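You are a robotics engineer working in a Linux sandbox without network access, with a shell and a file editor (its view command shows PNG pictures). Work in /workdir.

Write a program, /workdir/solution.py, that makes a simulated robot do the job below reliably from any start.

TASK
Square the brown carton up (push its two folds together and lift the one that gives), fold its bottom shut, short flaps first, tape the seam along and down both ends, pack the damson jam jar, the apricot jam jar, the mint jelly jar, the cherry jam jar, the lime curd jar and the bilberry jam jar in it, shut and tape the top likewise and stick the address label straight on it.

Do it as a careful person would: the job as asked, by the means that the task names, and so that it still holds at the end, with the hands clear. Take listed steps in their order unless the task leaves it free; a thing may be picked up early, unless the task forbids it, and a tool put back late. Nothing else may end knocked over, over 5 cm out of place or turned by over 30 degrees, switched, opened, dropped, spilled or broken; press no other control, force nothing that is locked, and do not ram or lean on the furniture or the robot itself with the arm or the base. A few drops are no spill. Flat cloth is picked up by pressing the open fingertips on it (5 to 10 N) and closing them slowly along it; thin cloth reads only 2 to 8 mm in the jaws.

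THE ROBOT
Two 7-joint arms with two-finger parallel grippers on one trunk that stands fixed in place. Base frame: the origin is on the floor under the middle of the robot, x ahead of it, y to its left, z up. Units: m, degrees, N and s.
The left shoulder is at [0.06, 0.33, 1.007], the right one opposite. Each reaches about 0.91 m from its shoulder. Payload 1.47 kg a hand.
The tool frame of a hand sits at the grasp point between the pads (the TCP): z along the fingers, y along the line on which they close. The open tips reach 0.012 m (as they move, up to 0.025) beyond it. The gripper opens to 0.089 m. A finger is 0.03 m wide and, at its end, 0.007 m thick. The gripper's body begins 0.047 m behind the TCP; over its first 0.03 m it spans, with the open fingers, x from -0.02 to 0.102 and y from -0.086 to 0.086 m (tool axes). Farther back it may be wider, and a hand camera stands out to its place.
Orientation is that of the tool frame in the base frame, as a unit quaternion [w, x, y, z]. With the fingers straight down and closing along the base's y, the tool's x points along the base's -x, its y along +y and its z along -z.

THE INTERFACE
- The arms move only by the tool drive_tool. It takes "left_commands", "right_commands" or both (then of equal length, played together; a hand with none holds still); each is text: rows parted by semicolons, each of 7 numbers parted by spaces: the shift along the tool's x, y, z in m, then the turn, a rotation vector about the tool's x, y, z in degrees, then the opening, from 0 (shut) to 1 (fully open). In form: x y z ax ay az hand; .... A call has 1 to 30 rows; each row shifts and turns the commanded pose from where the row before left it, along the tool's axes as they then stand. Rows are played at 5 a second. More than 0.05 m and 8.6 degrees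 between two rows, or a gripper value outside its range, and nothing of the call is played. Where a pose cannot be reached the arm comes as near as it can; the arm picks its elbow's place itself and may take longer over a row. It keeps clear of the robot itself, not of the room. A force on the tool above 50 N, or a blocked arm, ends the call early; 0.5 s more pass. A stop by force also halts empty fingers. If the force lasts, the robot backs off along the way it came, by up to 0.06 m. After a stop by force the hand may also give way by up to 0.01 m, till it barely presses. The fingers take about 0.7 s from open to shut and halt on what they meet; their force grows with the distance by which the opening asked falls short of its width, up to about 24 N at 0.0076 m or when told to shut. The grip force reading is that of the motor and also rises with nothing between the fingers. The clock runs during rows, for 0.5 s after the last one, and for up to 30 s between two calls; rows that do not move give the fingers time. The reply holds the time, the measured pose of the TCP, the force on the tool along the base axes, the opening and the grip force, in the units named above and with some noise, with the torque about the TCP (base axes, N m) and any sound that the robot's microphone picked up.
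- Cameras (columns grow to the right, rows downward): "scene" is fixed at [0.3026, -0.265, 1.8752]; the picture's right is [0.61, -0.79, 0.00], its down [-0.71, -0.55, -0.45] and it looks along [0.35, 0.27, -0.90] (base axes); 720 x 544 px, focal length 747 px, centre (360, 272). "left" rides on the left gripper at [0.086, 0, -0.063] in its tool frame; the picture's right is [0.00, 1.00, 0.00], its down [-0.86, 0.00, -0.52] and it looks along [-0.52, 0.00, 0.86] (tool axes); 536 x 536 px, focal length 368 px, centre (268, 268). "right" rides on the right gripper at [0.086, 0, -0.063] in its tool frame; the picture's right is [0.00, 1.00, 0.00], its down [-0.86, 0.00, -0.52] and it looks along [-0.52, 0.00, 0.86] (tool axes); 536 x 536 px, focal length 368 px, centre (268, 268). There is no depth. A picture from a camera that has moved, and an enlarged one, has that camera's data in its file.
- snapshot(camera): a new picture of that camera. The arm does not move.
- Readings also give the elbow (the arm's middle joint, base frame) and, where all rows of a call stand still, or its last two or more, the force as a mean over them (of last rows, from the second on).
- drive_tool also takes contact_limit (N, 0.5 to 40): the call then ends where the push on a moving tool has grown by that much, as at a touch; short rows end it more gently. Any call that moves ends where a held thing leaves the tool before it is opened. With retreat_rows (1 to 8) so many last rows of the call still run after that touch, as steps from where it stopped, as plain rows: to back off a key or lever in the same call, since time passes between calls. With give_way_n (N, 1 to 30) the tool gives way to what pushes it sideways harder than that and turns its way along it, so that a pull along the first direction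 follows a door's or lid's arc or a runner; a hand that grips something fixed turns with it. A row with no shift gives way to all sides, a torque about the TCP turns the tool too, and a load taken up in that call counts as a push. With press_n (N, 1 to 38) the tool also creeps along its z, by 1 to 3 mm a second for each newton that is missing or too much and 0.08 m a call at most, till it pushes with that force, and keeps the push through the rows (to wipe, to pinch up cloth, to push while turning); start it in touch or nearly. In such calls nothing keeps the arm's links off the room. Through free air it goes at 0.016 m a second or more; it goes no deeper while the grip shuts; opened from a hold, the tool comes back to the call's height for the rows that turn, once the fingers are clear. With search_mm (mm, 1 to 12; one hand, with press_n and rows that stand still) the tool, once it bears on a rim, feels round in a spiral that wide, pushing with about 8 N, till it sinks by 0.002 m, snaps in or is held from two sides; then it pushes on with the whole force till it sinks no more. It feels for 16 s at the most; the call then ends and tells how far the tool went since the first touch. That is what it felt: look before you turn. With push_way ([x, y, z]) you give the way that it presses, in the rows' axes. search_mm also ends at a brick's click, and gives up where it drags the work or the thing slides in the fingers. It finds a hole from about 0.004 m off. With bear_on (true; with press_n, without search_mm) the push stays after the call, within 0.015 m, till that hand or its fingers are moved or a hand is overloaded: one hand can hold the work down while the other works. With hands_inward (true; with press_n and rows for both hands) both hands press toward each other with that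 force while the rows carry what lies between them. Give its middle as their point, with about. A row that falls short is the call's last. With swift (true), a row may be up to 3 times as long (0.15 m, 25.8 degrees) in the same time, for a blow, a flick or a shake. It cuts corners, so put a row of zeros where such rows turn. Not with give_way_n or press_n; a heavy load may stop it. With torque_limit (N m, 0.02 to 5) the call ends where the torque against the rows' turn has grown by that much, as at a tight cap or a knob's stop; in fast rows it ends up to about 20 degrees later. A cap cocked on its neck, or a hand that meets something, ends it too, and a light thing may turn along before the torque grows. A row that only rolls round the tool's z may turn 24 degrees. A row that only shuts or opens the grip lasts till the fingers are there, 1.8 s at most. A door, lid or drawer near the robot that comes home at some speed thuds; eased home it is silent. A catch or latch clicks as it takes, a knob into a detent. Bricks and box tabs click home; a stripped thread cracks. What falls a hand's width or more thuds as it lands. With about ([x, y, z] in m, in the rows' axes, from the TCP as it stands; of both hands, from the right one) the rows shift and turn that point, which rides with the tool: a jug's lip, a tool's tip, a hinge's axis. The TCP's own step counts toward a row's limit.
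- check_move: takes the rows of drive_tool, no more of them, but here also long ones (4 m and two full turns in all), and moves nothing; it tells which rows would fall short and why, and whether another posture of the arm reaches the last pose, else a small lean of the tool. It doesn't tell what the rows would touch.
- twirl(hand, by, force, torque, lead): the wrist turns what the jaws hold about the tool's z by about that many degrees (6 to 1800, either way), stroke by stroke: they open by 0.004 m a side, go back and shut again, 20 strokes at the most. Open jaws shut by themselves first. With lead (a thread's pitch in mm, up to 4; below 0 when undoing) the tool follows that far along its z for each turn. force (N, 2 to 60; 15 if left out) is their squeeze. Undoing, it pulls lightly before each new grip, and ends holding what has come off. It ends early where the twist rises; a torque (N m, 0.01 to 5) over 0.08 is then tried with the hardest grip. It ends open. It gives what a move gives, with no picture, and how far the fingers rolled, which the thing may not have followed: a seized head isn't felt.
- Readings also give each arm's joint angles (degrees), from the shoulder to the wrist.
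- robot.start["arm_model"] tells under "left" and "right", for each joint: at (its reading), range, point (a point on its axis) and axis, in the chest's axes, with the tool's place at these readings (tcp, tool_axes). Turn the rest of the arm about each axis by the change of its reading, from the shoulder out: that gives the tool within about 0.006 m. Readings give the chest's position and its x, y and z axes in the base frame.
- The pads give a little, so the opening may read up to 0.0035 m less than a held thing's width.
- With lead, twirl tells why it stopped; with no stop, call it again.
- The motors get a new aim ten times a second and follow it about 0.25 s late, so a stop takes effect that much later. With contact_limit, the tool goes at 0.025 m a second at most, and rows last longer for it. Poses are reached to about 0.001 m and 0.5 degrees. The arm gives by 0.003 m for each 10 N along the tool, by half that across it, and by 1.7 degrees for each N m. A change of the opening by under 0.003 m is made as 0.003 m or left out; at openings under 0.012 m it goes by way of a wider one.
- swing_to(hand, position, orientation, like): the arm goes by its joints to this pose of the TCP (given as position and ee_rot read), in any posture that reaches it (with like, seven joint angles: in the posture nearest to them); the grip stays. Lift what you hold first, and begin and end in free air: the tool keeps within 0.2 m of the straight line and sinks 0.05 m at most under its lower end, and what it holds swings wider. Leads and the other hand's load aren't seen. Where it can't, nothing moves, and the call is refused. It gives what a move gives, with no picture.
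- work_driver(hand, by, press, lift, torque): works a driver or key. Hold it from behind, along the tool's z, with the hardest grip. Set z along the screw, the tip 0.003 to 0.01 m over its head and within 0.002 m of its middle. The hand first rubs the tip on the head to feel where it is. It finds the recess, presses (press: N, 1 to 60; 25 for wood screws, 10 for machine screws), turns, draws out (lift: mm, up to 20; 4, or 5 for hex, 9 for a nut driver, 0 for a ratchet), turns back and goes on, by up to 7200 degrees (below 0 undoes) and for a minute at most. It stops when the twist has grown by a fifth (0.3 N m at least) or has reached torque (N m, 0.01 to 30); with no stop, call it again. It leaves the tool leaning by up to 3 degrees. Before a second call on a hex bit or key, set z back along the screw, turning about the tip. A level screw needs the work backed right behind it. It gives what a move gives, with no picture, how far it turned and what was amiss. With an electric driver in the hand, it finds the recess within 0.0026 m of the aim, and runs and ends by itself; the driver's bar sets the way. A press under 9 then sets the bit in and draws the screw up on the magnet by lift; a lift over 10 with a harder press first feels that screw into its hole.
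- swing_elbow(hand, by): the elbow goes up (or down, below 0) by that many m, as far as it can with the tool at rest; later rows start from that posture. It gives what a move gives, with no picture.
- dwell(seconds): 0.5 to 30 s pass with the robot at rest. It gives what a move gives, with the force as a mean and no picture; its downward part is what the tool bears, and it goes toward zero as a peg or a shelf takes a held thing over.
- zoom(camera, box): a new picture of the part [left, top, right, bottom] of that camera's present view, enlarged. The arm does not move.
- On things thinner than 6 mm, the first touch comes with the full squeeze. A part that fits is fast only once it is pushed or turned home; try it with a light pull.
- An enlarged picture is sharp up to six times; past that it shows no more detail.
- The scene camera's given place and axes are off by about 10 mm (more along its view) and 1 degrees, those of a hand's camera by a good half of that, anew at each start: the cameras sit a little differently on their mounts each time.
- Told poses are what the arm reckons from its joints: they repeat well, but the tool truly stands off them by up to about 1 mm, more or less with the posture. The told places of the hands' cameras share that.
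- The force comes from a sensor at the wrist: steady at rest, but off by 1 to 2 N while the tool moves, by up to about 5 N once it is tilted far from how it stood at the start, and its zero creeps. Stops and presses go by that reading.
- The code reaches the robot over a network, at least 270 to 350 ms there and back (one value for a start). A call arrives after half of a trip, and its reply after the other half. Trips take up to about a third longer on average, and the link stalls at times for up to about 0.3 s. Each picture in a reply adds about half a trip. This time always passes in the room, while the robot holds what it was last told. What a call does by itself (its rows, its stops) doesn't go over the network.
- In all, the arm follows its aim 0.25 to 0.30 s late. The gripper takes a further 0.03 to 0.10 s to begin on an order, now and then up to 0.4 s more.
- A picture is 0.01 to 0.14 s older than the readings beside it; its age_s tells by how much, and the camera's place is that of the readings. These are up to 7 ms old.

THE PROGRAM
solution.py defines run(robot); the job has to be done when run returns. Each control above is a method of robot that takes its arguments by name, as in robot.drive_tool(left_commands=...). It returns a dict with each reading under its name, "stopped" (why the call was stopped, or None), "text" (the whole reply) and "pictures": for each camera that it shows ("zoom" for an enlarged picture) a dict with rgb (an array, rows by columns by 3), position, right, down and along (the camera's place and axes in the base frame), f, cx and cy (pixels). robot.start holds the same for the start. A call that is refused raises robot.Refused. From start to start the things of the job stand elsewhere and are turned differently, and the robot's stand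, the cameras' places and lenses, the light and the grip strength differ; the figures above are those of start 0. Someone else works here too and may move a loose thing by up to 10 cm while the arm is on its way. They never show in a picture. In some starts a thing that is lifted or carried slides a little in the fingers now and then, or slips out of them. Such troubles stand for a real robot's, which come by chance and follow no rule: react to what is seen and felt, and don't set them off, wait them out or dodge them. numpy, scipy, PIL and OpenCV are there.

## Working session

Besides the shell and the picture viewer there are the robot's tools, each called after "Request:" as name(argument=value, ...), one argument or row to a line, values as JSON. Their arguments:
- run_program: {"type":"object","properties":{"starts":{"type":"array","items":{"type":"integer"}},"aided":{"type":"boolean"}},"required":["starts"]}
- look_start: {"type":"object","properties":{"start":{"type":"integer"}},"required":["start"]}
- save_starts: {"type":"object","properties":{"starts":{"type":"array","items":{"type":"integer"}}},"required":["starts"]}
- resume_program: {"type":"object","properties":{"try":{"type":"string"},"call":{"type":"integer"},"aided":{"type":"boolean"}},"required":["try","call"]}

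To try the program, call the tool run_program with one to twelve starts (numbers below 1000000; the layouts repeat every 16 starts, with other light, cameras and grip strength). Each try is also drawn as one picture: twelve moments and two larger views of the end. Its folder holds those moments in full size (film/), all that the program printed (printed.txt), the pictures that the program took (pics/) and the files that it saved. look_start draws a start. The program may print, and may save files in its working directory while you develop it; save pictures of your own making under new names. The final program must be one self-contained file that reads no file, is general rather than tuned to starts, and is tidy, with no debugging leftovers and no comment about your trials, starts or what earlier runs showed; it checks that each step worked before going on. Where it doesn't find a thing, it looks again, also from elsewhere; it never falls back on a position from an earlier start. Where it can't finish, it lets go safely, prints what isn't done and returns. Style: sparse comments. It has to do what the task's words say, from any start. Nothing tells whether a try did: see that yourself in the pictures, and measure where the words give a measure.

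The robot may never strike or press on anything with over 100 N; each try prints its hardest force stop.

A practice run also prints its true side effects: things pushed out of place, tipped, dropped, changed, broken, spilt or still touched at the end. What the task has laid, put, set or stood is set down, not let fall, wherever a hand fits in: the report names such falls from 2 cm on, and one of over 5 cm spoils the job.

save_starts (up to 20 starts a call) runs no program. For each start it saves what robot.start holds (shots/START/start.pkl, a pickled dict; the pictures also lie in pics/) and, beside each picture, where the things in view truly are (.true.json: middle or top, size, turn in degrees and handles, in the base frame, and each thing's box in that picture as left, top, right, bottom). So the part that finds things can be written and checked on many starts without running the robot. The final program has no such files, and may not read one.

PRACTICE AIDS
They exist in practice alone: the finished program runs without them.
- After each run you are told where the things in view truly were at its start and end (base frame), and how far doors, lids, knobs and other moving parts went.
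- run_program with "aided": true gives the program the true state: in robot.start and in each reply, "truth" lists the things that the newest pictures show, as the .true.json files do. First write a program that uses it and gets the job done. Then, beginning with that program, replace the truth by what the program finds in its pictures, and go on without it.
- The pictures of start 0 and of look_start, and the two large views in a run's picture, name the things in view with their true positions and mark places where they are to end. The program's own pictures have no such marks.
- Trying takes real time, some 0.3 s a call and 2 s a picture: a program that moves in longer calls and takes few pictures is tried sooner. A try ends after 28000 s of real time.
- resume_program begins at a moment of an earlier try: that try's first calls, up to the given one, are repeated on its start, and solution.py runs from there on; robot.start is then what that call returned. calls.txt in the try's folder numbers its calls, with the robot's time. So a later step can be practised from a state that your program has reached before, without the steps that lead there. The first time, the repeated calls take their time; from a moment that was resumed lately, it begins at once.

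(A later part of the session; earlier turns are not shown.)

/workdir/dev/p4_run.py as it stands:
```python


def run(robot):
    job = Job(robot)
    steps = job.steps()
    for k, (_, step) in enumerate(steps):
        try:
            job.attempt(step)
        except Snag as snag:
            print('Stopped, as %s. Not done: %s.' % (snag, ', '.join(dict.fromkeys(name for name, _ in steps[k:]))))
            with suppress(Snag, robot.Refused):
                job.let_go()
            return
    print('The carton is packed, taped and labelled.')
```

```bash
cd /workdir; ls; ls runs | tail -5; ls runs/063_start128; cat runs/063_start128/printed.txt | tail -40; cat runs/063_start128/log.txt | tail -80
```

```text
__pycache__
dev
pics
runs
shots
solution.py
start0
tmp
062_start136
062_start137
062_start138
062_start139
063_start128
calls.txt
film
film.png
log.txt
pics
printed.txt
solution.py
[  0.97869211  -0.34260686 -12.5       ] [ 5.976208e-01  1.083200e-02 -1.500000e+01]
At 1148 s: a thing slipped out of the right hand.
At 1216 s: the tape gun is not where it was.
At 1283 s: a hand did not reach its goal.
At 1345 s: a hand did not reach its goal.
At 1412 s: a hand did not reach its goal.
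At 1470 s: a hand did not reach its goal.
At 1537 s: a hand did not reach its goal.
At 1605 s: a hand did not reach its goal.
Traceback (most recent call last):
  File "solution.py", line 1663, in run
    job.attempt(job.tape)
    ~~~~~~~~~~~^^^^^^^^^^
  File "solution.py", line 1627, in attempt
    raise Snag('it did not work out in %d attempts' % ROUNDS)
<run_path>.Snag: it did not work out in 8 attempts
t=1403 drive ['tape:1503', 'rest:281'] sim 9.4 wall 14.5 ('l', [0.42, 0.331, 1.119], [0.2, 0.1, -0.1], 88.5) ('r', [0.42, -0.331, 1.12], [0.0, -0.4, 0.8], 88.5) None
t=1409 drive ['spot_gun:1455', 'look_down:987'] sim 5.6 wall 10.3 ('l', [0.42, 0.331, 1.119], [-0.2, 0.0, 0.0], 88.5) ('r', [0.76, -0.241, 1.05], [-0.2, -0.4, 0.7], 88.5) None
t=1409 snaps ['spot_gun:1455', 'look_down:988'] sim 0.0 wall 1.3 ('l', [0.42, 0.331, 1.119], [-0.2, 0.0, 0.0], 88.5) ('r', [0.76, -0.241, 1.05], [-0.2, -0.4, 0.7], 88.5) None
t=1412 drive ['take_gun:1477', 'fetch_gun:1465'] sim 2.5 wall 4.2 ('l', [0.42, 0.331, 1.119], [-0.2, -0.1, -0.1], 88.5) ('r', [0.79, -0.233, 1.033], [-0.6, -0.2, 0.8], 85.7) None
t=1413 drive ['attempt:1621', 'let_go:1609'] sim 1.8 wall 3.3 ('l', [0.42, 0.331, 1.119], [0.0, -0.1, 0.0], 88.5) ('r', [0.79, -0.233, 1.034], [-0.3, -0.4, 1.0], 88.5) None
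t=1416 drive ['attempt:1621', 'let_go:1611'] sim 2.3 wall 4.3 ('l', [0.42, 0.33, 1.239], [-0.3, 0.2, -0.1], 88.5) ('r', [0.78, -0.239, 1.152], [-0.4, -0.2, 0.8], 88.5) None
t=1421 drive ['let_go:1614', 'rest:281'] sim 5.1 wall 7.8 ('l', [0.42, 0.33, 1.12], [-0.3, 0.2, 0.2], 88.5) ('r', [0.42, -0.331, 1.12], [-0.6, -0.2, 0.9], 88.5) None
t=1425 drive ['survey:1078', 'look_round:978'] sim 4.0 wall 6.1 ('l', [0.537, 0.427, 1.137], [-0.1, 0.7, 0.3], 88.5) ('r', [0.521, -0.125, 1.118], [-0.4, -0.6, 0.7], 88.5) None
t=1425 snaps ['survey:1078', 'look_round:979'] sim 0.0 wall 1.3 ('l', [0.537, 0.427, 1.137], [-0.1, 0.7, 0.3], 88.5) ('r', [0.521, -0.125, 1.118], [-0.4, -0.6, 0.7], 88.5) None
t=1425 snaps ['survey:1078', 'look_round:979'] sim 0.0 wall 1.6 ('l', [0.537, 0.427, 1.137], [-0.1, 0.7, 0.3], 88.5) ('r', [0.521, -0.125, 1.118], [-0.4, -0.6, 0.7], 88.5) None
t=1430 drive ['survey:1078', 'look_round:978'] sim 4.8 wall 5.2 ('l', [0.399, 0.234, 1.186], [0.9, -0.5, -0.8], 88.5) ('r', [0.501, -0.407, 1.117], [-0.3, -0.2, 0.7], 88.5) None
t=1430 snaps ['survey:1078', 'look_round:979'] sim 0.0 wall 1.3 ('l', [0.399, 0.234, 1.186], [0.9, -0.5, -0.8], 88.5) ('r', [0.501, -0.407, 1.117], [-0.3, -0.2, 0.7], 88.5) None
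t=1430 snaps ['survey:1078', 'look_round:979'] sim 0.0 wall 1.9 ('l', [0.399, 0.234, 1.186], [0.9, -0.5, -0.8], 88.5) ('r', [0.501, -0.407, 1.117], [-0.3, -0.2, 0.7], 88.5) None
t=1434 drive ['survey:1078', 'look_round:978'] sim 5.0 wall 7.3 ('l', [0.502, 0.406, 1.116], [-0.6, -1.3, -0.6], 88.5) ('r', [0.399, -0.235, 1.186], [-0.3, -0.3, 0.6], 88.5) None
t=1434 snaps ['survey:1078', 'look_round:979'] sim 0.0 wall 1.2 ('l', [0.502, 0.406, 1.116], [-0.6, -1.3, -0.6], 88.5) ('r', [0.399, -0.235, 1.186], [-0.3, -0.3, 0.6], 88.5) None
t=1434 snaps ['survey:1078', 'look_round:979'] sim 0.0 wall 1.1 ('l', [0.502, 0.406, 1.116], [-0.6, -1.3, -0.6], 88.5) ('r', [0.399, -0.235, 1.186], [-0.3, -0.3, 0.6], 88.5) None
t=1439 drive ['survey:1078', 'look_round:978'] sim 4.8 wall 3.5 ('l', [0.521, 0.123, 1.116], [-0.7, -1.2, -0.4], 88.5) ('r', [0.537, -0.429, 1.138], [-0.8, -0.3, 0.9], 88.5) None
t=1439 snaps ['survey:1078', 'look_round:979'] sim 0.0 wall 1.0 ('l', [0.521, 0.123, 1.116], [-0.7, -1.2, -0.4], 88.5) ('r', [0.537, -0.429, 1.138], [-0.8, -0.3, 0.9], 88.5) None
t=1439 snaps ['survey:1078', 'look_round:979'] sim 0.0 wall 1.2 ('l', [0.521, 0.123, 1.116], [-0.7, -1.2, -0.4], 88.5) ('r', [0.537, -0.429, 1.138], [-0.8, -0.3, 0.9], 88.5) None
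t=1445 drive ['look_round:980', 'rest:281'] sim 5.5 wall 4.4 ('l', [0.419, 0.33, 1.119], [-0.3, 0.3, 0.1], 88.5) ('r', [0.42, -0.332, 1.12], [-0.4, -0.4, 0.8], 88.5) None
t=1447 swing ['rest:284', 'swing:270'] sim 2.0 wall 2.0 ('l', [0.42, 0.33, 1.12], [-0.3, 0.4, 0.1], 88.5) ('r', [0.42, -0.332, 1.12], [-0.1, -0.5, 0.9], 88.5) None
t=1449 swing ['rest:284', 'swing:270'] sim 2.1 wall 2.0 ('l', [0.42, 0.33, 1.12], [-0.4, 0.0, -0.1], 88.5) ('r', [0.42, -0.33, 1.12], [-0.2, -0.5, 1.0], 88.5) None
t=1453 drive ['find_carton:999', 'look_at_carton:993'] sim 4.4 wall 7.8 ('l', [0.457, 0.204, 1.011], [0.7, 0.3, -0.3], 88.5) ('r', [0.456, -0.183, 1.012], [-0.3, -0.4, 0.9], 88.5) None
t=1453 snaps ['find_carton:999', 'look_at_carton:994'] sim 0.0 wall 1.1 ('l', [0.457, 0.204, 1.011], [0.7, 0.3, -0.3], 88.5) ('r', [0.456, -0.183, 1.012], [-0.3, -0.4, 0.9], 88.5) None
t=1453 snaps ['find_carton:999', 'look_at_carton:994'] sim 0.0 wall 2.0 ('l', [0.457, 0.204, 1.011], [0.7, 0.3, -0.3], 88.5) ('r', [0.456, -0.183, 1.012], [-0.3, -0.4, 0.9], 88.5) None
t=1462 drive ['tape:1503', 'rest:281'] sim 8.9 wall 9.3 ('l', [0.42, 0.33, 1.12], [-0.1, 0.3, -0.4], 88.5) ('r', [0.421, -0.331, 1.12], [0.0, -0.5, 0.6], 88.5) None
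t=1468 drive ['spot_gun:1455', 'look_down:987'] sim 5.9 wall 5.4 ('l', [0.42, 0.33, 1.121], [-0.2, 0.1, 0.5], 88.5) ('r', [0.733, -0.206, 1.067], [-0.5, -0.6, 0.7], 88.5) None
t=1468 snaps ['spot_gun:1455', 'look_down:988'] sim 0.0 wall 1.1 ('l', [0.42, 0.33, 1.121], [-0.2, 0.1, 0.5], 88.5) ('r', [0.733, -0.206, 1.067], [-0.5, -0.6, 0.7], 88.5) None
t=1470 drive ['take_gun:1477', 'fetch_gun:1465'] sim 2.2 wall 1.8 ('l', [0.42, 0.33, 1.121], [-0.2, -0.1, 0.2], 88.5) ('r', [0.773, -0.201, 1.046], [-0.1, -0.6, 0.7], 82.3) None
t=1472 drive ['attempt:1621', 'let_go:1609'] sim 2.0 wall 1.8 ('l', [0.42, 0.33, 1.121], [-0.3, 0.0, 0.2], 88.5) ('r', [0.773, -0.201, 1.046], [-0.3, -0.6, 0.8], 88.5) None
t=1475 drive ['attempt:1621', 'let_go:1611'] sim 2.4 wall 2.3 ('l', [0.42, 0.33, 1.24], [-0.2, 0.0, 0.1], 88.5) ('r', [0.762, -0.202, 1.165], [-0.3, -0.4, 0.4], 88.5) None
t=1481 drive ['let_go:1614', 'rest:281'] sim 6.1 wall 5.8 ('l', [0.42, 0.33, 1.12], [-0.2, 0.4, 0.2], 88.5) ('r', [0.419, -0.328, 1.12], [-0.3, -0.6, 1.1], 88.5) None
t=1485 drive ['survey:1078', 'look_round:978'] sim 3.8 wall 3.6 ('l', [0.569, 0.442, 1.117], [-0.3, 0.5, 0.4], 88.5) ('r', [0.554, -0.139, 1.096], [-0.4, -0.5, 0.7], 88.5) None
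t=1485 snaps ['survey:1078', 'look_round:979'] sim 0.0 wall 1.2 ('l', [0.569, 0.442, 1.117], [-0.3, 0.5, 0.4], 88.5) ('r', [0.554, -0.139, 1.096], [-0.4, -0.5, 0.7], 88.5) None
t=1485 snaps ['survey:1078', 'look_round:979'] sim 0.0 wall 1.3 ('l', [0.569, 0.442, 1.117], [-0.3, 0.5, 0.4], 88.5) ('r', [0.554, -0.139, 1.096], [-0.4, -0.5, 0.7], 88.5) None
t=1490 drive ['survey:1078', 'look_round:978'] sim 5.1 wall 7.1 ('l', [0.433, 0.249, 1.168], [1.0, -0.6, -0.7], 88.5) ('r', [0.534, -0.422, 1.096], [-0.1, -0.3, 0.8], 88.5) None
t=1490 snaps ['survey:1078', 'look_round:979'] sim 0.0 wall 1.5 ('l', [0.433, 0.249, 1.168], [1.0, -0.6, -0.7], 88.5) ('r', [0.534, -0.422, 1.096], [-0.1, -0.3, 0.8], 88.5) None
t=1490 snaps ['survey:1078', 'look_round:979'] sim 0.0 wall 2.0 ('l', [0.433, 0.249, 1.168], [1.0, -0.6, -0.7], 88.5) ('r', [0.534, -0.422, 1.096], [-0.1, -0.3, 0.8], 88.5) None
t=1495 drive ['survey:1078', 'look_round:978'] sim 5.0 wall 7.4 ('l', [0.534, 0.423, 1.096], [-0.5, -1.2, -0.6], 88.5) ('r', [0.433, -0.248, 1.166], [-0.3, -0.3, 0.8], 88.5) None
t=1495 snaps ['survey:1078', 'look_round:979'] sim 0.0 wall 1.6 ('l', [0.534, 0.423, 1.096], [-0.5, -1.2, -0.6], 88.5) ('r', [0.433, -0.248, 1.166], [-0.3, -0.3, 0.8], 88.5) None
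t=1495 snaps ['survey:1078', 'look_round:979'] sim 0.0 wall 1.8 ('l', [0.534, 0.423, 1.096], [-0.5, -1.2, -0.6], 88.5) ('r', [0.433, -0.248, 1.166], [-0.3, -0.3, 0.8], 88.5) None
t=1500 drive ['survey:1078', 'look_round:978'] sim 5.6 wall 8.8 ('l', [0.552, 0.141, 1.096], [-0.6, -1.6, -0.6], 88.5) ('r', [0.568, -0.442, 1.116], [-0.5, -0.5, 1.0], 88.5) None
t=1500 snaps ['survey:1078', 'look_round:979'] sim 0.0 wall 1.2 ('l', [0.552, 0.141, 1.096], [-0.6, -1.6, -0.6], 88.5) ('r', [0.568, -0.442, 1.116], [-0.5, -0.5, 1.0], 88.5) None
t=1500 snaps ['survey:1078', 'look_round:979'] sim 0.0 wall 1.7 ('l', [0.552, 0.141, 1.096], [-0.6, -1.6, -0.6], 88.5) ('r', [0.568, -0.442, 1.116], [-0.5, -0.5, 1.0], 88.5) None
t=1506 drive ['look_round:980', 'rest:281'] sim 5.7 wall 6.9 ('l', [0.419, 0.33, 1.121], [-0.4, 0.1, 0.3], 88.5) ('r', [0.419, -0.328, 1.119], [-0.2, -0.5, 0.9], 88.5) None
t=1508 swing ['rest:284', 'swing:270'] sim 2.0 wall 1.9 ('l', [0.421, 0.33, 1.12], [-0.4, 0.2, 0.0], 88.5) ('r', [0.42, -0.328, 1.119], [-0.4, -0.5, 0.9], 88.5) None
t=1512 swing ['rest:284', 'swing:270'] sim 3.8 wall 3.9 ('l', [0.42, 0.33, 1.12], [-0.3, 0.0, 0.1], 88.5) ('r', [0.42, -0.33, 1.12], [-0.4, -0.3, 1.0], 88.5) None
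t=1516 drive ['find_carton:999', 'look_at_carton:993'] sim 4.7 wall 6.7 ('l', [0.494, 0.22, 0.992], [0.1, 0.7, 0.0], 88.5) ('r', [0.494, -0.198, 0.992], [-0.7, -0.4, 0.8], 88.5) None
t=1516 snaps ['find_carton:999', 'look_at_carton:994'] sim 0.0 wall 1.3 ('l', [0.494, 0.22, 0.992], [0.1, 0.7, 0.0], 88.5) ('r', [0.494, -0.198, 0.992], [-0.7, -0.4, 0.8], 88.5) None
t=1516 snaps ['find_carton:999', 'look_at_carton:994'] sim 0.0 wall 1.8 ('l', [0.494, 0.22, 0.992], [0.1, 0.7, 0.0], 88.5) ('r', [0.494, -0.198, 0.992], [-0.7, -0.4, 0.8], 88.5) None
t=1526 drive ['tape:1503', 'rest:281'] sim 10.0 wall 14.9 ('l', [0.419, 0.33, 1.12], [-0.1, -0.1, -0.4], 88.5) ('r', [0.42, -0.331, 1.12], [-0.3, -0.5, 1.1], 88.5) None
t=1533 drive ['spot_gun:1455', 'look_down:987'] sim 6.3 wall 11.2 ('l', [0.42, 0.33, 1.12], [-0.2, -0.1, 0.0], 88.5) ('r', [0.751, -0.217, 1.048], [-0.4, -0.2, 1.0], 88.5) None
t=1533 snaps ['spot_gun:1455', 'look_down:988'] sim 0.0 wall 1.5 ('l', [0.42, 0.33, 1.12], [-0.2, -0.1, 0.0], 88.5) ('r', [0.751, -0.217, 1.048], [-0.4, -0.2, 1.0], 88.5) None
t=1537 drive ['take_gun:1477', 'fetch_gun:1465'] sim 4.1 wall 6.6 ('l', [0.42, 0.33, 1.12], [-0.2, -0.2, -0.1], 88.5) ('r', [0.788, -0.211, 1.029], [-0.3, -0.4, 1.2], 85.7) None
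t=1539 drive ['attempt:1621', 'let_go:1609'] sim 1.8 wall 3.5 ('l', [0.42, 0.33, 1.12], [-0.2, -0.2, 0.1], 88.5) ('r', [0.788, -0.211, 1.029], [-0.4, -0.3, 1.0], 88.5) None
t=1541 drive ['attempt:1621', 'let_go:1611'] sim 2.4 wall 4.6 ('l', [0.419, 0.33, 1.24], [-0.1, 0.1, -0.1], 88.5) ('r', [0.778, -0.213, 1.148], [-0.6, -0.1, 0.9], 88.5) None
t=1546 drive ['let_go:1614', 'rest:281'] sim 4.9 wall 6.1 ('l', [0.419, 0.33, 1.119], [-0.1, 0.0, 0.1], 88.5) ('r', [0.419, -0.327, 1.118], [-0.7, -0.3, 1.0], 88.5) None
t=1548 swing ['rest:284', 'swing:270'] sim 2.1 wall 2.2 ('l', [0.419, 0.33, 1.119], [-0.2, 0.0, 0.2], 88.5) ('r', [0.42, -0.329, 1.119], [-0.6, -0.6, 1.1], 88.5) None
t=1553 drive ['survey:1078', 'look_round:978'] sim 4.7 wall 4.9 ('l', [0.591, 0.474, 1.112], [-0.2, 0.7, 0.4], 88.5) ('r', [0.576, -0.172, 1.098], [-0.6, -0.5, 0.5], 88.5) None
t=1553 snaps ['survey:1078', 'look_round:979'] sim 0.0 wall 1.0 ('l', [0.591, 0.474, 1.112], [-0.2, 0.7, 0.4], 88.5) ('r', [0.576, -0.172, 1.098], [-0.6, -0.5, 0.5], 88.5) None
t=1553 snaps ['survey:1078', 'look_round:979'] sim 0.0 wall 1.8 ('l', [0.591, 0.474, 1.112], [-0.2, 0.7, 0.4], 88.5) ('r', [0.576, -0.172, 1.098], [-0.6, -0.5, 0.5], 88.5) None
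t=1558 drive ['survey:1078', 'look_round:978'] sim 4.9 wall 7.7 ('l', [0.456, 0.283, 1.168], [0.9, -0.4, -0.6], 88.5) ('r', [0.557, -0.455, 1.098], [-0.4, -0.6, 0.8], 88.5) None
t=1558 snaps ['survey:1078', 'look_round:979'] sim 0.0 wall 1.4 ('l', [0.456, 0.283, 1.168], [0.9, -0.4, -0.6], 88.5) ('r', [0.557, -0.455, 1.098], [-0.4, -0.6, 0.8], 88.5) None
t=1558 snaps ['survey:1078', 'look_round:979'] sim 0.0 wall 1.7 ('l', [0.456, 0.283, 1.168], [0.9, -0.4, -0.6], 88.5) ('r', [0.557, -0.455, 1.098], [-0.4, -0.6, 0.8], 88.5) None
t=1562 drive ['survey:1078', 'look_round:978'] sim 4.8 wall 6.6 ('l', [0.556, 0.455, 1.095], [-0.4, -1.2, -0.7], 88.5) ('r', [0.456, -0.284, 1.17], [-0.5, -0.4, 1.1], 88.5) None
t=1562 snaps ['survey:1078', 'look_round:979'] sim 0.0 wall 1.6 ('l', [0.556, 0.455, 1.095], [-0.4, -1.2, -0.7], 88.5) ('r', [0.456, -0.284, 1.17], [-0.5, -0.4, 1.1], 88.5) None
t=1562 snaps ['survey:1078', 'look_round:979'] sim 0.0 wall 1.8 ('l', [0.556, 0.455, 1.095], [-0.4, -1.2, -0.7], 88.5) ('r', [0.456, -0.284, 1.17], [-0.5, -0.4, 1.1], 88.5) None
t=1568 drive ['survey:1078', 'look_round:978'] sim 5.3 wall 8.1 ('l', [0.577, 0.172, 1.097], [-0.5, -1.1, -0.5], 88.5) ('r', [0.593, -0.474, 1.115], [-0.8, -0.3, 1.0], 88.5) None
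t=1568 snaps ['survey:1078', 'look_round:979'] sim 0.0 wall 1.4 ('l', [0.577, 0.172, 1.097], [-0.5, -1.1, -0.5], 88.5) ('r', [0.593, -0.474, 1.115], [-0.8, -0.3, 1.0], 88.5) None
t=1568 snaps ['survey:1078', 'look_round:979'] sim 0.0 wall 1.7 ('l', [0.577, 0.172, 1.097], [-0.5, -1.1, -0.5], 88.5) ('r', [0.593, -0.474, 1.115], [-0.8, -0.3, 1.0], 88.5) None
t=1573 drive ['look_round:980', 'rest:281'] sim 4.9 wall 7.9 ('l', [0.419, 0.33, 1.12], [-0.3, 0.1, 0.0], 88.5) ('r', [0.42, -0.332, 1.121], [-0.3, -0.6, 1.1], 88.5) None
t=1576 swing ['rest:284', 'swing:270'] sim 3.8 wall 8.0 ('l', [0.42, 0.329, 1.12], [-0.4, 0.0, -0.2], 88.5) ('r', [0.42, -0.331, 1.121], [-0.7, -0.5, 1.0], 88.5) None
t=1580 swing ['rest:284', 'swing:270'] sim 3.9 wall 7.9 ('l', [0.42, 0.329, 1.12], [-0.5, -0.1, 0.1], 88.5) ('r', [0.42, -0.33, 1.12], [-0.7, -0.4, 0.9], 88.5) None
t=1585 drive ['find_carton:999', 'look_at_carton:993'] sim 5.0 wall 9.1 ('l', [0.52, 0.254, 0.994], [0.0, 0.5, 0.2], 88.5) ('r', [0.52, -0.231, 0.993], [-0.8, -0.3, 0.8], 88.5) None
t=1585 snaps ['find_carton:999', 'look_at_carton:994'] sim 0.0 wall 1.5 ('l', [0.52, 0.254, 0.994], [0.0, 0.5, 0.2], 88.5) ('r', [0.52, -0.231, 0.993], [-0.8, -0.3, 0.8], 88.5) None
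t=1585 snaps ['find_carton:999', 'look_at_carton:994'] sim 0.0 wall 1.7 ('l', [0.52, 0.254, 0.994], [0.0, 0.5, 0.2], 88.5) ('r', [0.52, -0.231, 0.993], [-0.8, -0.3, 0.8], 88.5) None
t=1596 drive ['tape:1503', 'rest:281'] sim 11.0 wall 15.8 ('l', [0.42, 0.331, 1.12], [-0.2, 0.1, -0.1], 88.5) ('r', [0.421, -0.329, 1.12], [-0.2, -0.6, 1.2], 88.5) None
t=1602 drive ['spot_gun:1455', 'look_down:987'] sim 5.5 wall 9.5 ('l', [0.42, 0.331, 1.12], [-0.4, 0.2, 0.2], 88.5) ('r', [0.759, -0.24, 1.046], [-0.4, -0.3, 1.2], 88.5) None
t=1602 snaps ['spot_gun:1455', 'look_down:988'] sim 0.0 wall 1.4 ('l', [0.42, 0.331, 1.12], [-0.4, 0.2, 0.2], 88.5) ('r', [0.759, -0.24, 1.046], [-0.4, -0.3, 1.2], 88.5) None
t=1605 drive ['take_gun:1477', 'fetch_gun:1465'] sim 2.8 wall 4.3 ('l', [0.42, 0.331, 1.12], [-0.4, 0.4, 0.0], 88.5) ('r', [0.789, -0.232, 1.03], [-0.4, -0.3, 0.9], 85.7) None
```

```bash
cd /workdir/dev; cp final_062.py /workdir/solution.py; wc -l p0_core.py p1_vision.py p2_job.py p4_run.py; diff p2_job.py p2_job.py.v7; diff p4_run.py p4_run.py.v7; diff p1_vision.py p1_vision.py.v7; diff p0_core.py p0_core.py.v7; cat x7.py
```

```text
  286 p0_core.py
  428 p1_vision.py
  925 p2_job.py
   14 p4_run.py
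 1653 total


import time, traceback
_call = Arms.call
def call(self, name, **kw):
    t0, c0 = time.time(), self.last['clock']
    who = [f.name + ':' + str(f.lineno) for f in traceback.extract_stack()[:-1] if f.name not in ('go', 'move', 'both', 'snap', 'view', 'run', '<listcomp>', '<lambda>')][-2:]
    r = _call(self, name, **kw)
    with open('log.txt', 'a') as f:
        print('t=%.0f %s %s sim %.1f wall %.1f' % (self.last['clock'], name[:5], who, self.last['clock'] - c0, time.time() - t0),
              *[(h[0], A(self.last[h + '_position']).round(3).tolist(), self.force(h).round(1).tolist(), round(1000 * self.gap(h), 1)) for h in SIDE], r['stopped'] if 'stopped' in r else '', file=f)
    return r
Arms.call = call


def run(robot):
    job = Job(robot)
    vars(job).update(STATE)
    job.gun_home, job.carton, job.height, job.state = job.gun, A([0.595, 0.01, -15]), UPRIGHT, 'folded'
    job.packed = {n: seat(job.carton, PACKED_LID)(A([u, v, 0]), np.eye(3))[0] for n, (u, v) in zip(JARS, SLOTS)}
    job.survey()
    print(job.gun, job.carton)
    job.attempt(job.tape)
    print('taped', job.gun, job.arms.last['clock'])
    job.attempt(job.stick_label)
    print('labelled')diff: p2_job.py.v7: No such file or directory
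diff: p4_run.py.v7: No such file or directory
diff: p1_vision.py.v7: No such file or directory
diff: p0_core.py.v7: No such file or directory
```

```bash
cd /workdir/dev; ls *.v7; head -30 /workdir/runs/063_start128/log.txt | cut -c1-260; ls /workdir/runs/063_start128/pics | head -30
```

```text
p0_core.v7
p1_vision.v7
p2_job.v7
t=1043 drive ['look_round:969', 'rest:281'] sim 1.4 wall 1.3 ('l', [0.42, 0.33, 1.12], [-0.1, 0.4, 0.1], 88.8) ('r', [0.42, -0.33, 1.12], [0.0, -0.3, 0.2], 88.5) None
t=1047 drive ['survey:1078', 'look_round:978'] sim 3.8 wall 3.6 ('l', [0.57, 0.442, 1.116], [-0.2, 1.0, 0.5], 88.8) ('r', [0.553, -0.14, 1.096], [0.2, -0.2, 0.0], 88.5) None
t=1047 snaps ['survey:1078', 'look_round:979'] sim 0.0 wall 1.1 ('l', [0.57, 0.442, 1.116], [-0.2, 1.0, 0.5], 88.8) ('r', [0.553, -0.14, 1.096], [0.2, -0.2, 0.0], 88.5) None
t=1047 snaps ['survey:1078', 'look_round:979'] sim 0.0 wall 1.1 ('l', [0.57, 0.442, 1.116], [-0.2, 1.0, 0.5], 88.8) ('r', [0.553, -0.14, 1.096], [0.2, -0.2, 0.0], 88.5) None
t=1052 drive ['survey:1078', 'look_round:978'] sim 4.8 wall 3.4 ('l', [0.432, 0.25, 1.166], [1.1, -0.2, -0.5], 88.8) ('r', [0.535, -0.422, 1.095], [0.2, 0.0, -0.2], 88.5) None
t=1052 snaps ['survey:1078', 'look_round:979'] sim 0.0 wall 0.9 ('l', [0.432, 0.25, 1.166], [1.1, -0.2, -0.5], 88.8) ('r', [0.535, -0.422, 1.095], [0.2, 0.0, -0.2], 88.5) None
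t=1052 snaps ['survey:1078', 'look_round:979'] sim 0.0 wall 1.1 ('l', [0.432, 0.25, 1.166], [1.1, -0.2, -0.5], 88.8) ('r', [0.535, -0.422, 1.095], [0.2, 0.0, -0.2], 88.5) None
t=1057 drive ['survey:1078', 'look_round:978'] sim 4.8 wall 3.9 ('l', [0.534, 0.423, 1.095], [-0.7, -1.2, -0.3], 88.8) ('r', [0.433, -0.25, 1.167], [0.2, 0.0, 0.1], 88.5) None
t=1057 snaps ['survey:1078', 'look_round:979'] sim 0.0 wall 1.0 ('l', [0.534, 0.423, 1.095], [-0.7, -1.2, -0.3], 88.8) ('r', [0.433, -0.25, 1.167], [0.2, 0.0, 0.1], 88.5) None
t=1057 snaps ['survey:1078', 'look_round:979'] sim 0.0 wall 1.4 ('l', [0.534, 0.423, 1.095], [-0.7, -1.2, -0.3], 88.8) ('r', [0.433, -0.25, 1.167], [0.2, 0.0, 0.1], 88.5) None
t=1062 drive ['survey:1078', 'look_round:978'] sim 5.6 wall 4.2 ('l', [0.553, 0.14, 1.096], [-0.7, -1.1, -0.6], 88.8) ('r', [0.57, -0.441, 1.115], [0.0, -0.2, 0.5], 88.5) None
t=1062 snaps ['survey:1078', 'look_round:979'] sim 0.0 wall 1.0 ('l', [0.553, 0.14, 1.096], [-0.7, -1.1, -0.6], 88.8) ('r', [0.57, -0.441, 1.115], [0.0, -0.2, 0.5], 88.5) None
t=1062 snaps ['survey:1078', 'look_round:979'] sim 0.0 wall 1.0 ('l', [0.553, 0.14, 1.096], [-0.7, -1.1, -0.6], 88.8) ('r', [0.57, -0.441, 1.115], [0.0, -0.2, 0.5], 88.5) None
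t=1068 drive ['look_round:980', 'rest:281'] sim 5.9 wall 4.1 ('l', [0.42, 0.33, 1.12], [-0.3, 0.3, 0.0], 88.8) ('r', [0.421, -0.329, 1.12], [0.2, -0.3, 0.2], 88.5) None
t=1072 swing ['rest:284', 'swing:270'] sim 3.7 wall 3.3 ('l', [0.42, 0.33, 1.12], [-0.5, 0.5, 0.1], 88.8) ('r', [0.421, -0.329, 1.12], [-0.2, -0.1, 0.3], 88.5) None
t=1074 swing ['rest:284', 'swing:270'] sim 2.1 wall 1.8 ('l', [0.42, 0.33, 1.12], [-0.2, 0.2, 0.0], 88.8) ('r', [0.42, -0.33, 1.12], [-0.1, -0.5, 0.2], 88.5) None
t=1079 drive ['find_carton:999', 'look_at_carton:993'] sim 5.0 wall 4.4 ('l', [0.491, 0.219, 0.992], [0.2, 1.1, 0.0], 88.8) ('r', [0.491, -0.199, 0.992], [-0.4, -0.2, 0.2], 88.5) None
t=1079 snaps ['find_carton:999', 'look_at_carton:994'] sim 0.0 wall 1.2 ('l', [0.491, 0.219, 0.992], [0.2, 1.1, 0.0], 88.8) ('r', [0.491, -0.199, 0.992], [-0.4, -0.2, 0.2], 88.5) None
t=1079 snaps ['find_carton:999', 'look_at_carton:994'] sim 0.0 wall 1.1 ('l', [0.491, 0.219, 0.992], [0.2, 1.1, 0.0], 88.8) ('r', [0.491, -0.199, 0.992], [-0.4, -0.2, 0.2], 88.5) None
t=1090 drive ['tape:1503', 'rest:281'] sim 10.4 wall 7.5 ('l', [0.42, 0.331, 1.12], [-0.4, 0.1, 0.3], 88.8) ('r', [0.419, -0.33, 1.12], [0.0, -0.1, 0.4], 88.5) None
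t=1093 drive ['spot_gun:1455', 'look_down:987'] sim 3.4 wall 3.5 ('l', [0.42, 0.331, 1.12], [-0.2, 0.1, 0.3], 88.8) ('r', [0.789, -0.268, 0.981], [-0.1, -0.3, 0.1], 88.5) None
t=1093 snaps ['spot_gun:1455', 'look_down:988'] sim 0.0 wall 1.0 ('l', [0.42, 0.331, 1.12], [-0.2, 0.1, 0.3], 88.8) ('r', [0.789, -0.268, 0.981], [-0.1, -0.3, 0.1], 88.5) None
t=1095 drive ['take_gun:1477', 'fetch_gun:1465'] sim 2.4 wall 2.5 ('l', [0.42, 0.331, 1.12], [-0.4, 0.3, 0.3], 88.8) ('r', [0.735, -0.256, 0.875], [0.0, -0.1, 0.0], 52.9) None
t=1097 drive ['lift:1176', 'close_on:1170'] sim 1.6 wall 1.9 ('l', [0.42, 0.331, 1.12], [-0.2, 0.1, 0.0], 88.8) ('r', [0.765, -0.264, 0.817], [-0.2, -0.2, -0.3], 52.9) None
t=1100 drive ['lift:1176', 'close_on:1171'] sim 3.2 wall 3.1 ('l', [0.42, 0.331, 1.12], [-0.5, 0.0, 0.2], 88.8) ('r', [0.79, -0.269, 0.769], [0.2, -0.3, 0.2], 52.9) None
t=1102 drive ['close_on:1173', 'grip:257'] sim 2.4 wall 3.9 ('l', [0.42, 0.331, 1.12], [-0.3, 0.1, 0.2], 88.8) ('r', [0.79, -0.269, 0.77], [0.1, -0.3, 3.0], 22.1) None
t=1105 drive ['fetch_gun:1466', 'lift:1177'] sim 2.8 wall 4.6 ('l', [0.421, 0.331, 1.12], [-0.3, 0.2, 0.0], 88.8) ('r', [0.791, -0.269, 0.839], [0.2, 0.0, -4.0], 22.1) None
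t=1108 drive ['put:1190', 'travel:1146'] sim 3.0 wall 4.6 ('l', [0.421, 0.33, 1.12], [-0.5, 0.2, 0.0], 88.8) ('r', [0.616, -0.4, 0.859], [-0.2, 0.2, -3.9], 22.1) None
t=1110 drive ['leave:1195', 'set_down:1184'] sim 1.3 wall 2.2 ('l', [0.42, 0.331, 1.12], [-0.5, 0.4, -0.1], 88.8) ('r', [0.617, -0.401, 0.801], [0.3, -0.5, -1.1], 22.1) None
t=1112 drive ['leave:1195', 'set_down:1185'] sim 2.6 wall 3.8 ('l', [0.42, 0.331, 1.12], [-0.2, 0.1, 0.1], 88.8) ('r', [0.616, -0.401, 0.771], [-0.8, -0.3, -1.8], 22.1) stopped in row 8 (right hand): the force on the tool changed by as much as was asked; the c
463_left.json
463_left.png
464_right.json
464_right.png
466_left.json
466_left.png
467_right.json
467_right.png
469_left.json
469_left.png
470_right.json
470_right.png
472_left.json
472_left.png
473_right.json
473_right.png
478_left.json
478_left.png
479_right.json
479_right.png
483_right.json
483_right.png
495_right.json
495_right.png
500_right.json
500_right.png
503_right.json
503_right.png
513_left.json
513_left.png
```

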